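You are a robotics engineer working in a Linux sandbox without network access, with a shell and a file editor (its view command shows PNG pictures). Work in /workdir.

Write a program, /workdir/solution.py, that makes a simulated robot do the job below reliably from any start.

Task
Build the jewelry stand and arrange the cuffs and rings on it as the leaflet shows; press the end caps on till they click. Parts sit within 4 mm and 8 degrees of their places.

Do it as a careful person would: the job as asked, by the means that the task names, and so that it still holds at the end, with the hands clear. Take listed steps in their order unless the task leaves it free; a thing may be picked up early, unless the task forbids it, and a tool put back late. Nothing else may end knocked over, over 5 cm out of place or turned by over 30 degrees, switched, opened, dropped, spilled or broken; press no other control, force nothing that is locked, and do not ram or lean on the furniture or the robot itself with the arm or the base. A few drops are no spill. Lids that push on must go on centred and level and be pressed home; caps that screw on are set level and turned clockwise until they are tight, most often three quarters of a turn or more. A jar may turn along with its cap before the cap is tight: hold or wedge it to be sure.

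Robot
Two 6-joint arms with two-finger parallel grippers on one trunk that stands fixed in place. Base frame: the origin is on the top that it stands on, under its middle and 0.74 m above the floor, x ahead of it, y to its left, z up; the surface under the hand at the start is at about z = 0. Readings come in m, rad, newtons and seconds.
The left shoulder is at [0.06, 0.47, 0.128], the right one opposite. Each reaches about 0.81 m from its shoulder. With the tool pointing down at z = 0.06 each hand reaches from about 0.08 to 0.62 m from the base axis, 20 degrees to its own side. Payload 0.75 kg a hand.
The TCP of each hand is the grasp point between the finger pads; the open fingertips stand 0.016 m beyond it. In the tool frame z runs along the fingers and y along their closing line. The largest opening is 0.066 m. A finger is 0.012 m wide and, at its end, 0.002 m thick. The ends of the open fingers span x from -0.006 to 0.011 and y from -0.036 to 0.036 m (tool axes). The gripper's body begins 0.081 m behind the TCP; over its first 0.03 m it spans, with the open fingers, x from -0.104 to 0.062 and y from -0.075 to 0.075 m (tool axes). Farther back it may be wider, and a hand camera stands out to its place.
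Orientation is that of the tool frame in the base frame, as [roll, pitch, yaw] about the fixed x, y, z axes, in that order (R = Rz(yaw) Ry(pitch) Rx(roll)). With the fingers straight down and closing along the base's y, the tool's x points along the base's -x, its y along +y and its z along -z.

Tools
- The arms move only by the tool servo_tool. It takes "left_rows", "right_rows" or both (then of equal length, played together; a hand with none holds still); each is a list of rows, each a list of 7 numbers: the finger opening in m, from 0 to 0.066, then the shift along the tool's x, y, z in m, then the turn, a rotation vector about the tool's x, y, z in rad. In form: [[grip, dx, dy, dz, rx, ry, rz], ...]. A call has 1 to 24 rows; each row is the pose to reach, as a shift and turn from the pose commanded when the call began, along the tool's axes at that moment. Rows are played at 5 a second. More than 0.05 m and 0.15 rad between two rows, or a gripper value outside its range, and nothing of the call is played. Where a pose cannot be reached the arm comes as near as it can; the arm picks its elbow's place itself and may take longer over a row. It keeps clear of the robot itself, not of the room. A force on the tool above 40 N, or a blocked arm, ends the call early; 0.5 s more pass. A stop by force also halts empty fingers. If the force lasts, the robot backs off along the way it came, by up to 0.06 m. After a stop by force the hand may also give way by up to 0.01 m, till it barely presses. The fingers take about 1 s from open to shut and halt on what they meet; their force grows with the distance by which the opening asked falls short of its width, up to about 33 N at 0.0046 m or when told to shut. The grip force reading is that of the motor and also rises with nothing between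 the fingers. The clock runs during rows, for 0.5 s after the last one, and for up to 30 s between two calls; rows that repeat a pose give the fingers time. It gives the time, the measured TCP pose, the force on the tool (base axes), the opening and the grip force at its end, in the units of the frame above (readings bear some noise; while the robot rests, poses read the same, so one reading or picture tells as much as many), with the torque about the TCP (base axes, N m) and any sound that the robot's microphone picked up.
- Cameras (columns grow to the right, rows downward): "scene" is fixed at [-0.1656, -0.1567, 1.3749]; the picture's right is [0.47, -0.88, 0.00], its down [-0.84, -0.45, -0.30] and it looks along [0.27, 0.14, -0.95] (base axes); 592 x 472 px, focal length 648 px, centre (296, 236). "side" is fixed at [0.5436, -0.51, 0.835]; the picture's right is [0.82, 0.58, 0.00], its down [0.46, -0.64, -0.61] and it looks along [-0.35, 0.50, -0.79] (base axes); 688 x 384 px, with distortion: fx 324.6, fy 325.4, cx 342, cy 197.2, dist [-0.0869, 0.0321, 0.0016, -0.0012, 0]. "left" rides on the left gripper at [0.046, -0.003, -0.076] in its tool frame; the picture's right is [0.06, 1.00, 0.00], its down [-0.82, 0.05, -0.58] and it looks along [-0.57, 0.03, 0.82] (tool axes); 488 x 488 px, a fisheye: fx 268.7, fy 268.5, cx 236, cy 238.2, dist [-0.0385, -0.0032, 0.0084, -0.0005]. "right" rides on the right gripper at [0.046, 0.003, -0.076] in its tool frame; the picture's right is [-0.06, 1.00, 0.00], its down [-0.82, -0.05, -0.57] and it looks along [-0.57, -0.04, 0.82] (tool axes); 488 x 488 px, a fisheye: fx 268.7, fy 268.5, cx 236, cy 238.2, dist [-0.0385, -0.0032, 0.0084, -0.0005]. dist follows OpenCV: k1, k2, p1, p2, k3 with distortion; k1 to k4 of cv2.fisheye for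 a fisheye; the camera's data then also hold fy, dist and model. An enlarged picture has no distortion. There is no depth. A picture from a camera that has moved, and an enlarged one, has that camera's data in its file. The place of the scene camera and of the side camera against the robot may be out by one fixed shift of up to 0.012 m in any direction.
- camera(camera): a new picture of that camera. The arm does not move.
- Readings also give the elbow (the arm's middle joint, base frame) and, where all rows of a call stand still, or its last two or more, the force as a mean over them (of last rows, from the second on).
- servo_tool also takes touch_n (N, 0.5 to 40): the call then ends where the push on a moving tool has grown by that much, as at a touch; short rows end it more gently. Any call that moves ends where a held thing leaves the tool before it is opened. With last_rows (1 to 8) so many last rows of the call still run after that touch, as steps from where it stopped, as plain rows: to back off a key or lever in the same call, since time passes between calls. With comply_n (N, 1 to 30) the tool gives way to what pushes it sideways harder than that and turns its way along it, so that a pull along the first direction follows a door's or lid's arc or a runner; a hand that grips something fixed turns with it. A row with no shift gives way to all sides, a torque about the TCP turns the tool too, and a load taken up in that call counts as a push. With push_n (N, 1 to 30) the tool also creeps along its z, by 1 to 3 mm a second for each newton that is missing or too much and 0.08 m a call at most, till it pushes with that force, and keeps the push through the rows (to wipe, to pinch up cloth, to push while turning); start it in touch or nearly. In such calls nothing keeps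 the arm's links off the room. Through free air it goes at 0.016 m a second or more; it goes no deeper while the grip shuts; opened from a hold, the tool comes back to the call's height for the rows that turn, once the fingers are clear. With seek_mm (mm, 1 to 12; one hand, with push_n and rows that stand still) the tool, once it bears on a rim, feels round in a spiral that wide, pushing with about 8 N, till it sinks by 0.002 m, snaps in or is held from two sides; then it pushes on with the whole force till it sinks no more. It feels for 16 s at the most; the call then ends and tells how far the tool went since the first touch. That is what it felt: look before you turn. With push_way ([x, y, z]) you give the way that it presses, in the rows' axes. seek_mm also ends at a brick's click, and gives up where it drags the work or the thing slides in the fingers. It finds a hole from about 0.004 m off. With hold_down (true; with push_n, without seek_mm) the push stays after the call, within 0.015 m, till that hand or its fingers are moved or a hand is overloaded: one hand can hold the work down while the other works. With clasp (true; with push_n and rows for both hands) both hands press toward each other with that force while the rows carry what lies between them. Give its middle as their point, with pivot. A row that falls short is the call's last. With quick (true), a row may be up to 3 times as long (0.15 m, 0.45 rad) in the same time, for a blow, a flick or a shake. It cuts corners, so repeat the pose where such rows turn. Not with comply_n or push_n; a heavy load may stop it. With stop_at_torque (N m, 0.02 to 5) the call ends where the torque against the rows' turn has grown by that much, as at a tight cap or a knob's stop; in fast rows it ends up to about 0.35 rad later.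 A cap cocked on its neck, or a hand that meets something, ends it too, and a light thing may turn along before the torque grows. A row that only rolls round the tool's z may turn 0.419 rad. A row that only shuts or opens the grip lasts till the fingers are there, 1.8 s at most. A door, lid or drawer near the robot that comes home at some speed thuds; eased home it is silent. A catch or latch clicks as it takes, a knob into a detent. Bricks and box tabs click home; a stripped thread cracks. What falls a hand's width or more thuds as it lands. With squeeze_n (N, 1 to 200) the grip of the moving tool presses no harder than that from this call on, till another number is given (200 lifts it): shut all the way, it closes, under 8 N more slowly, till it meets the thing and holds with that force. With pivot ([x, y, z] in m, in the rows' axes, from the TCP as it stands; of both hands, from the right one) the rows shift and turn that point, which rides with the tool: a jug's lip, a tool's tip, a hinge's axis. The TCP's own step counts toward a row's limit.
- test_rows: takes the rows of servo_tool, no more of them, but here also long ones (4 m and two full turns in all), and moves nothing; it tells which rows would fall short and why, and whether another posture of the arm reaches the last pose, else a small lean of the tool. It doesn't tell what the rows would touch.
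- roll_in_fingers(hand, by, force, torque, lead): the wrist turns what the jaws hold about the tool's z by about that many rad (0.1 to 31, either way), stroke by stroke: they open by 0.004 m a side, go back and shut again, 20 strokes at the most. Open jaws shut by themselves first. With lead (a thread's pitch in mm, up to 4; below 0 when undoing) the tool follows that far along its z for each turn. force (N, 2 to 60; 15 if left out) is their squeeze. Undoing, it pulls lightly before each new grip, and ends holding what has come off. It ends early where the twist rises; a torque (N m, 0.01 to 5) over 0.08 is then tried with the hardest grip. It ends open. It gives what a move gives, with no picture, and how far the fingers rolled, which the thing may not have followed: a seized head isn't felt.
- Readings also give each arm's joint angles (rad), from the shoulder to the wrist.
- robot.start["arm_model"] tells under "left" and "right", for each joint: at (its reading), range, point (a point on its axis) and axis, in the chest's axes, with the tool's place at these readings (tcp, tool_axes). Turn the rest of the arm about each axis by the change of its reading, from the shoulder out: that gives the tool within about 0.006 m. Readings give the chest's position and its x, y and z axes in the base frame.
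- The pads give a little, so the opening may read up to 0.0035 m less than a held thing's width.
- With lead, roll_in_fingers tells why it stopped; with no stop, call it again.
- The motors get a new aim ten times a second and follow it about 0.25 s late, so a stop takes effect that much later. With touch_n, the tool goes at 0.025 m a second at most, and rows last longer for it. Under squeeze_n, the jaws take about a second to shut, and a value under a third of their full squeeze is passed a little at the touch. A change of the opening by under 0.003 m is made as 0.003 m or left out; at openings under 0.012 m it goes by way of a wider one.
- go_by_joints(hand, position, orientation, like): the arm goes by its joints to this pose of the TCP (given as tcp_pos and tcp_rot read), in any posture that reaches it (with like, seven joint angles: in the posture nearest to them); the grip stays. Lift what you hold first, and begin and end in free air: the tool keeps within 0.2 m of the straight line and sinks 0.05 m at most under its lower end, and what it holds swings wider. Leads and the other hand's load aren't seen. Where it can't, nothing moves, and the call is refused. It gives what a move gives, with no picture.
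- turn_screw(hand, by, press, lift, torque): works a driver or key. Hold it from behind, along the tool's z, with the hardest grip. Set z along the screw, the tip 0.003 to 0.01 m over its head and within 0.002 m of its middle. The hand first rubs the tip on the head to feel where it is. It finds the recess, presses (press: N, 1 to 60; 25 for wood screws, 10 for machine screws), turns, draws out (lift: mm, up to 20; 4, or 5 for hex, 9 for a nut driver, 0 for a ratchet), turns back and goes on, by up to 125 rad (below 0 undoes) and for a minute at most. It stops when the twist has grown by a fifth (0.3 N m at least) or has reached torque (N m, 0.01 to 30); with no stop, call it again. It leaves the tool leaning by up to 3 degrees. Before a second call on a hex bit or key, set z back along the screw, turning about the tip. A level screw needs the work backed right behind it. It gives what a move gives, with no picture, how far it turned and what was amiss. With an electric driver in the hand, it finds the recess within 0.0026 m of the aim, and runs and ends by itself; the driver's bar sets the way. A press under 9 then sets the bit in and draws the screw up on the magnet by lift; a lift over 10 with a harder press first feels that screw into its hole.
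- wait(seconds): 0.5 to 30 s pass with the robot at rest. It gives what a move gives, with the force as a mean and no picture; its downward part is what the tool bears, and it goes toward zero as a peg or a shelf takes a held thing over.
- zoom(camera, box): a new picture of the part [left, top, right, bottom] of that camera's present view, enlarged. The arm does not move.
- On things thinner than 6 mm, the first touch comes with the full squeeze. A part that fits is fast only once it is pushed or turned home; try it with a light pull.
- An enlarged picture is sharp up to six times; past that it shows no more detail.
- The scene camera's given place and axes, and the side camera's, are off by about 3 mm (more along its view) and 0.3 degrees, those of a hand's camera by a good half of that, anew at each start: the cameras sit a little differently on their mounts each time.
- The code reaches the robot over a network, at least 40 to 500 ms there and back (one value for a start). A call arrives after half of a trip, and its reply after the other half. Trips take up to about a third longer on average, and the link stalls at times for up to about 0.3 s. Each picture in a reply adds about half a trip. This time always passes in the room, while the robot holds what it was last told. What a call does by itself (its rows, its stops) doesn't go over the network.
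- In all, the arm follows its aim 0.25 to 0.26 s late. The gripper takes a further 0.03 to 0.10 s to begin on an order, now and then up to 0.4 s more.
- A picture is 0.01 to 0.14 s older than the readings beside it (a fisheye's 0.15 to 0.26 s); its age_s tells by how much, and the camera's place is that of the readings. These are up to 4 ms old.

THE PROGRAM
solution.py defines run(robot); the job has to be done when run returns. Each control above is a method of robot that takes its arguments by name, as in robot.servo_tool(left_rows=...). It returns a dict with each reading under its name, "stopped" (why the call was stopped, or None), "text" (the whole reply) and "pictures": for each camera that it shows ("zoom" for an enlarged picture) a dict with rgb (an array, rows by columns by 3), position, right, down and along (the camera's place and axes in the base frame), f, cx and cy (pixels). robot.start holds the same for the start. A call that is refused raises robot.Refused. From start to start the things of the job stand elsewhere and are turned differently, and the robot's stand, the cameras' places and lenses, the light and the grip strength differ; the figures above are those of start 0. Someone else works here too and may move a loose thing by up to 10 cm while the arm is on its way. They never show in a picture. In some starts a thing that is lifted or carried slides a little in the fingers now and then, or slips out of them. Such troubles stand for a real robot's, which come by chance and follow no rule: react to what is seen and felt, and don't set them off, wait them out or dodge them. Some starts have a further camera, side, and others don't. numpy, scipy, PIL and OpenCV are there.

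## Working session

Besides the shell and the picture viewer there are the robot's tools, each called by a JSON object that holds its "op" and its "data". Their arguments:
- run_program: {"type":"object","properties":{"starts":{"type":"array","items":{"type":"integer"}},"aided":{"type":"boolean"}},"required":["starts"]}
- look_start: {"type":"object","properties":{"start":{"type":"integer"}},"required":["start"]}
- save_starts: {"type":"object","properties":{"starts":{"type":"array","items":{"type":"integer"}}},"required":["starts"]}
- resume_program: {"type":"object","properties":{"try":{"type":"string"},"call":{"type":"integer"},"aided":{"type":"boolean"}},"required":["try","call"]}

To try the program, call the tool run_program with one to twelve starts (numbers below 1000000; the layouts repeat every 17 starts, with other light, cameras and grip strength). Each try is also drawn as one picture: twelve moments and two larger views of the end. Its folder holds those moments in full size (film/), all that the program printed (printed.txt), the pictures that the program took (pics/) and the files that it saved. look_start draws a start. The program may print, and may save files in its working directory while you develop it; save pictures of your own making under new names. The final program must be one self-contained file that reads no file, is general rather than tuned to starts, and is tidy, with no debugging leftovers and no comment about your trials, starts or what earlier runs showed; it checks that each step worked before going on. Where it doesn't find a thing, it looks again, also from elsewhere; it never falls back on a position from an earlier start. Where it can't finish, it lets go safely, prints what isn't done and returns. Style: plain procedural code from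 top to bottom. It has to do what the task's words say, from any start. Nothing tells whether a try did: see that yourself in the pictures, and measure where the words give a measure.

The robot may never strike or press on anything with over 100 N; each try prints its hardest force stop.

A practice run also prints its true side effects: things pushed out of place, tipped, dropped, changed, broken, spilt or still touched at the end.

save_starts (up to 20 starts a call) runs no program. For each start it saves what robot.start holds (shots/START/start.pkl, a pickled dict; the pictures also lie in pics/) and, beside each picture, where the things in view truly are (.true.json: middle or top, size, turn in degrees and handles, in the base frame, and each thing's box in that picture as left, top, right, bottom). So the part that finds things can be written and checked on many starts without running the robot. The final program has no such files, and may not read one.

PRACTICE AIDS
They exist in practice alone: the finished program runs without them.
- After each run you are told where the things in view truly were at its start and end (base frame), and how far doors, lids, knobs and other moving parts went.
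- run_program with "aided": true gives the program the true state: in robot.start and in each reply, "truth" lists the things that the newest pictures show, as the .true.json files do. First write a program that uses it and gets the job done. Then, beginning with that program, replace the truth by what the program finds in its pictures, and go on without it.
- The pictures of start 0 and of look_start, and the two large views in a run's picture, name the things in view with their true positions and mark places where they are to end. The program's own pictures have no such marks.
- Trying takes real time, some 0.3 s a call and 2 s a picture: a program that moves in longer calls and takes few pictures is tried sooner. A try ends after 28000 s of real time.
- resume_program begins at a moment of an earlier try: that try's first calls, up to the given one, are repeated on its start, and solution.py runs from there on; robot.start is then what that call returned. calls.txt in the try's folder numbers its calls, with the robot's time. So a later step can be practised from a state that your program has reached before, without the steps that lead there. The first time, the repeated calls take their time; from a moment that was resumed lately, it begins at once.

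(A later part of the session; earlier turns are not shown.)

View /tmp/m5.png

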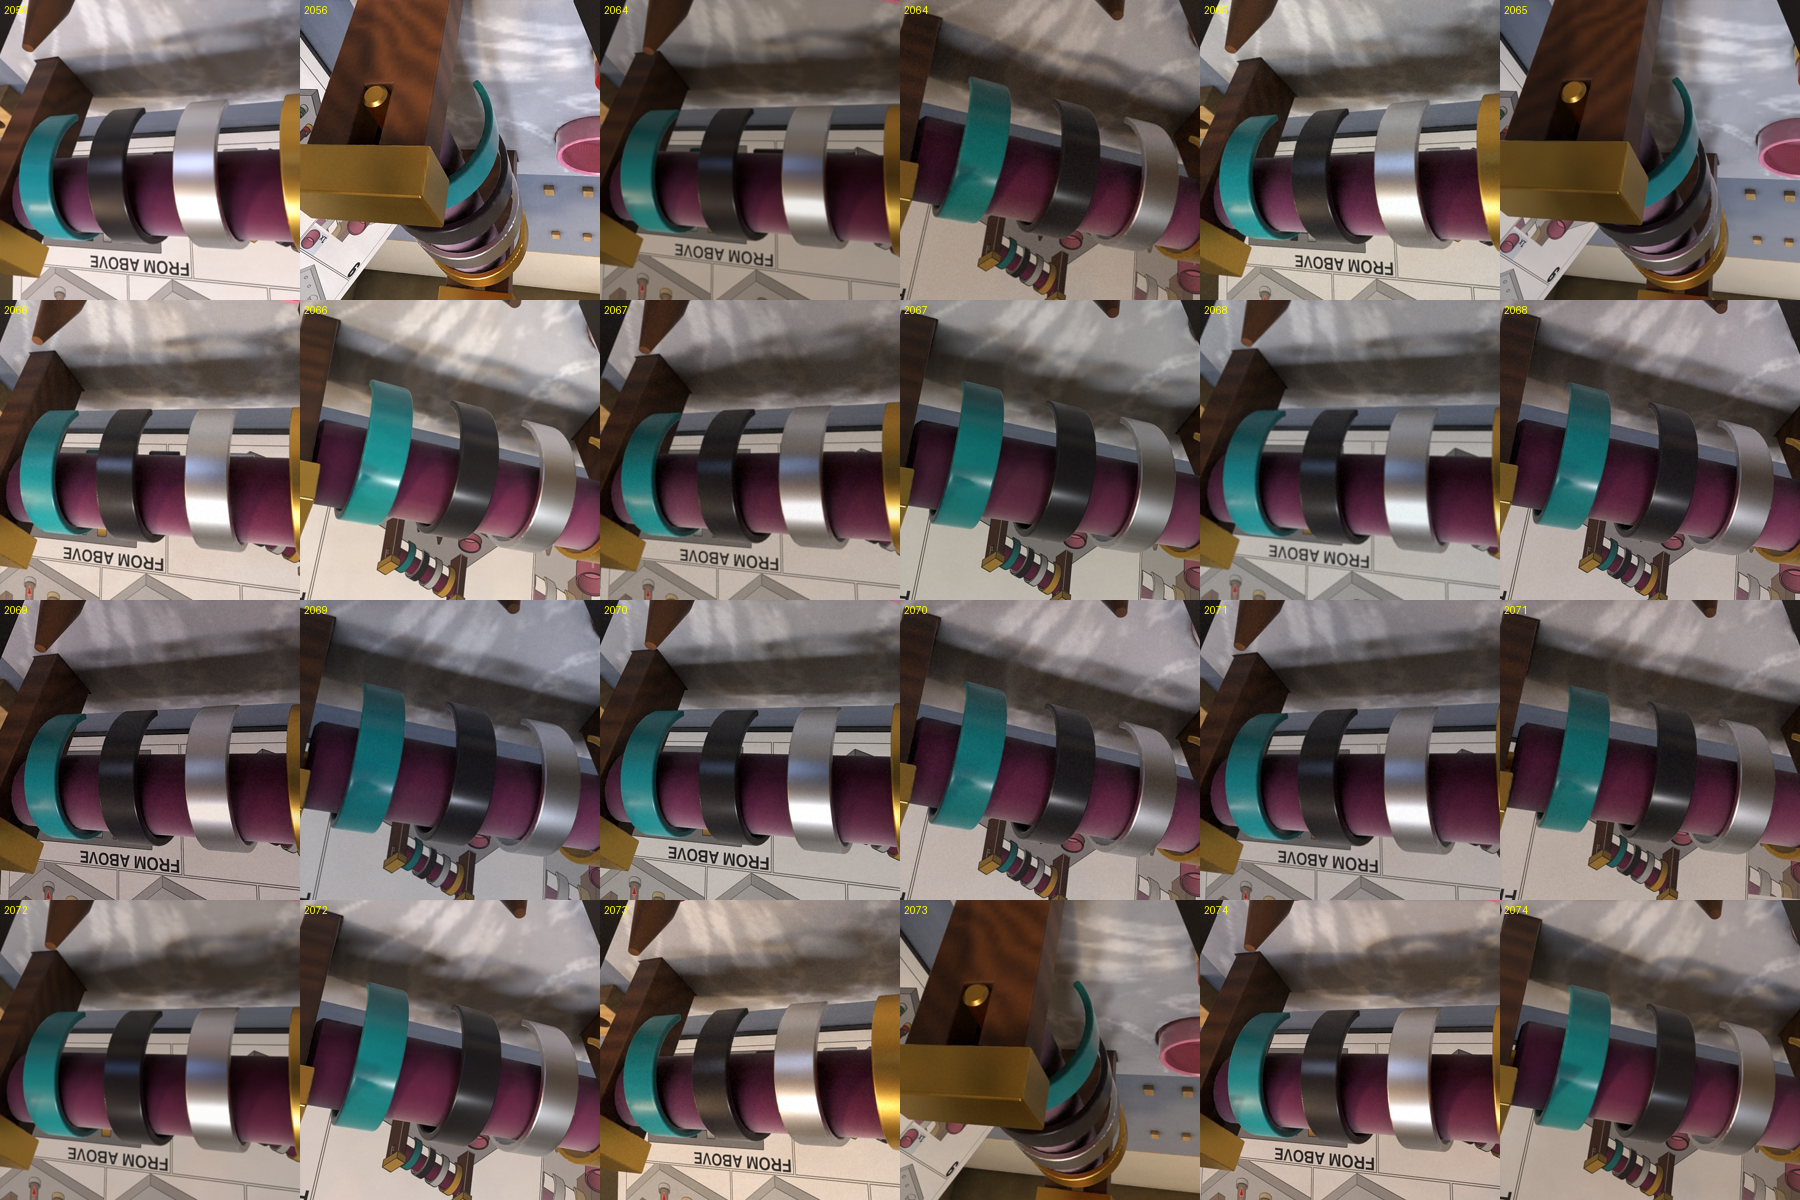

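View /workdir/runs/041_start2064/film.png

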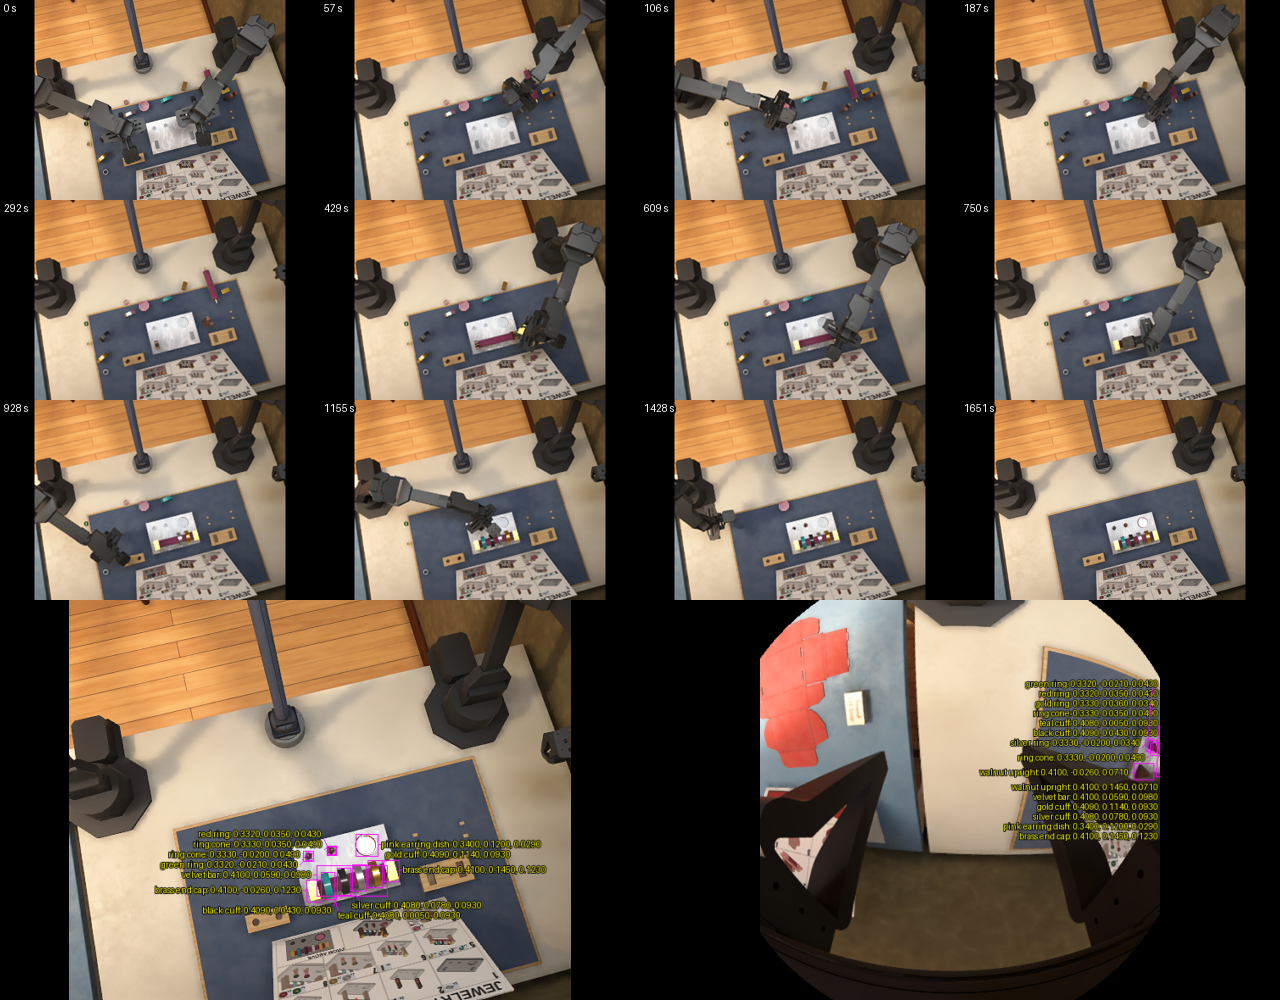

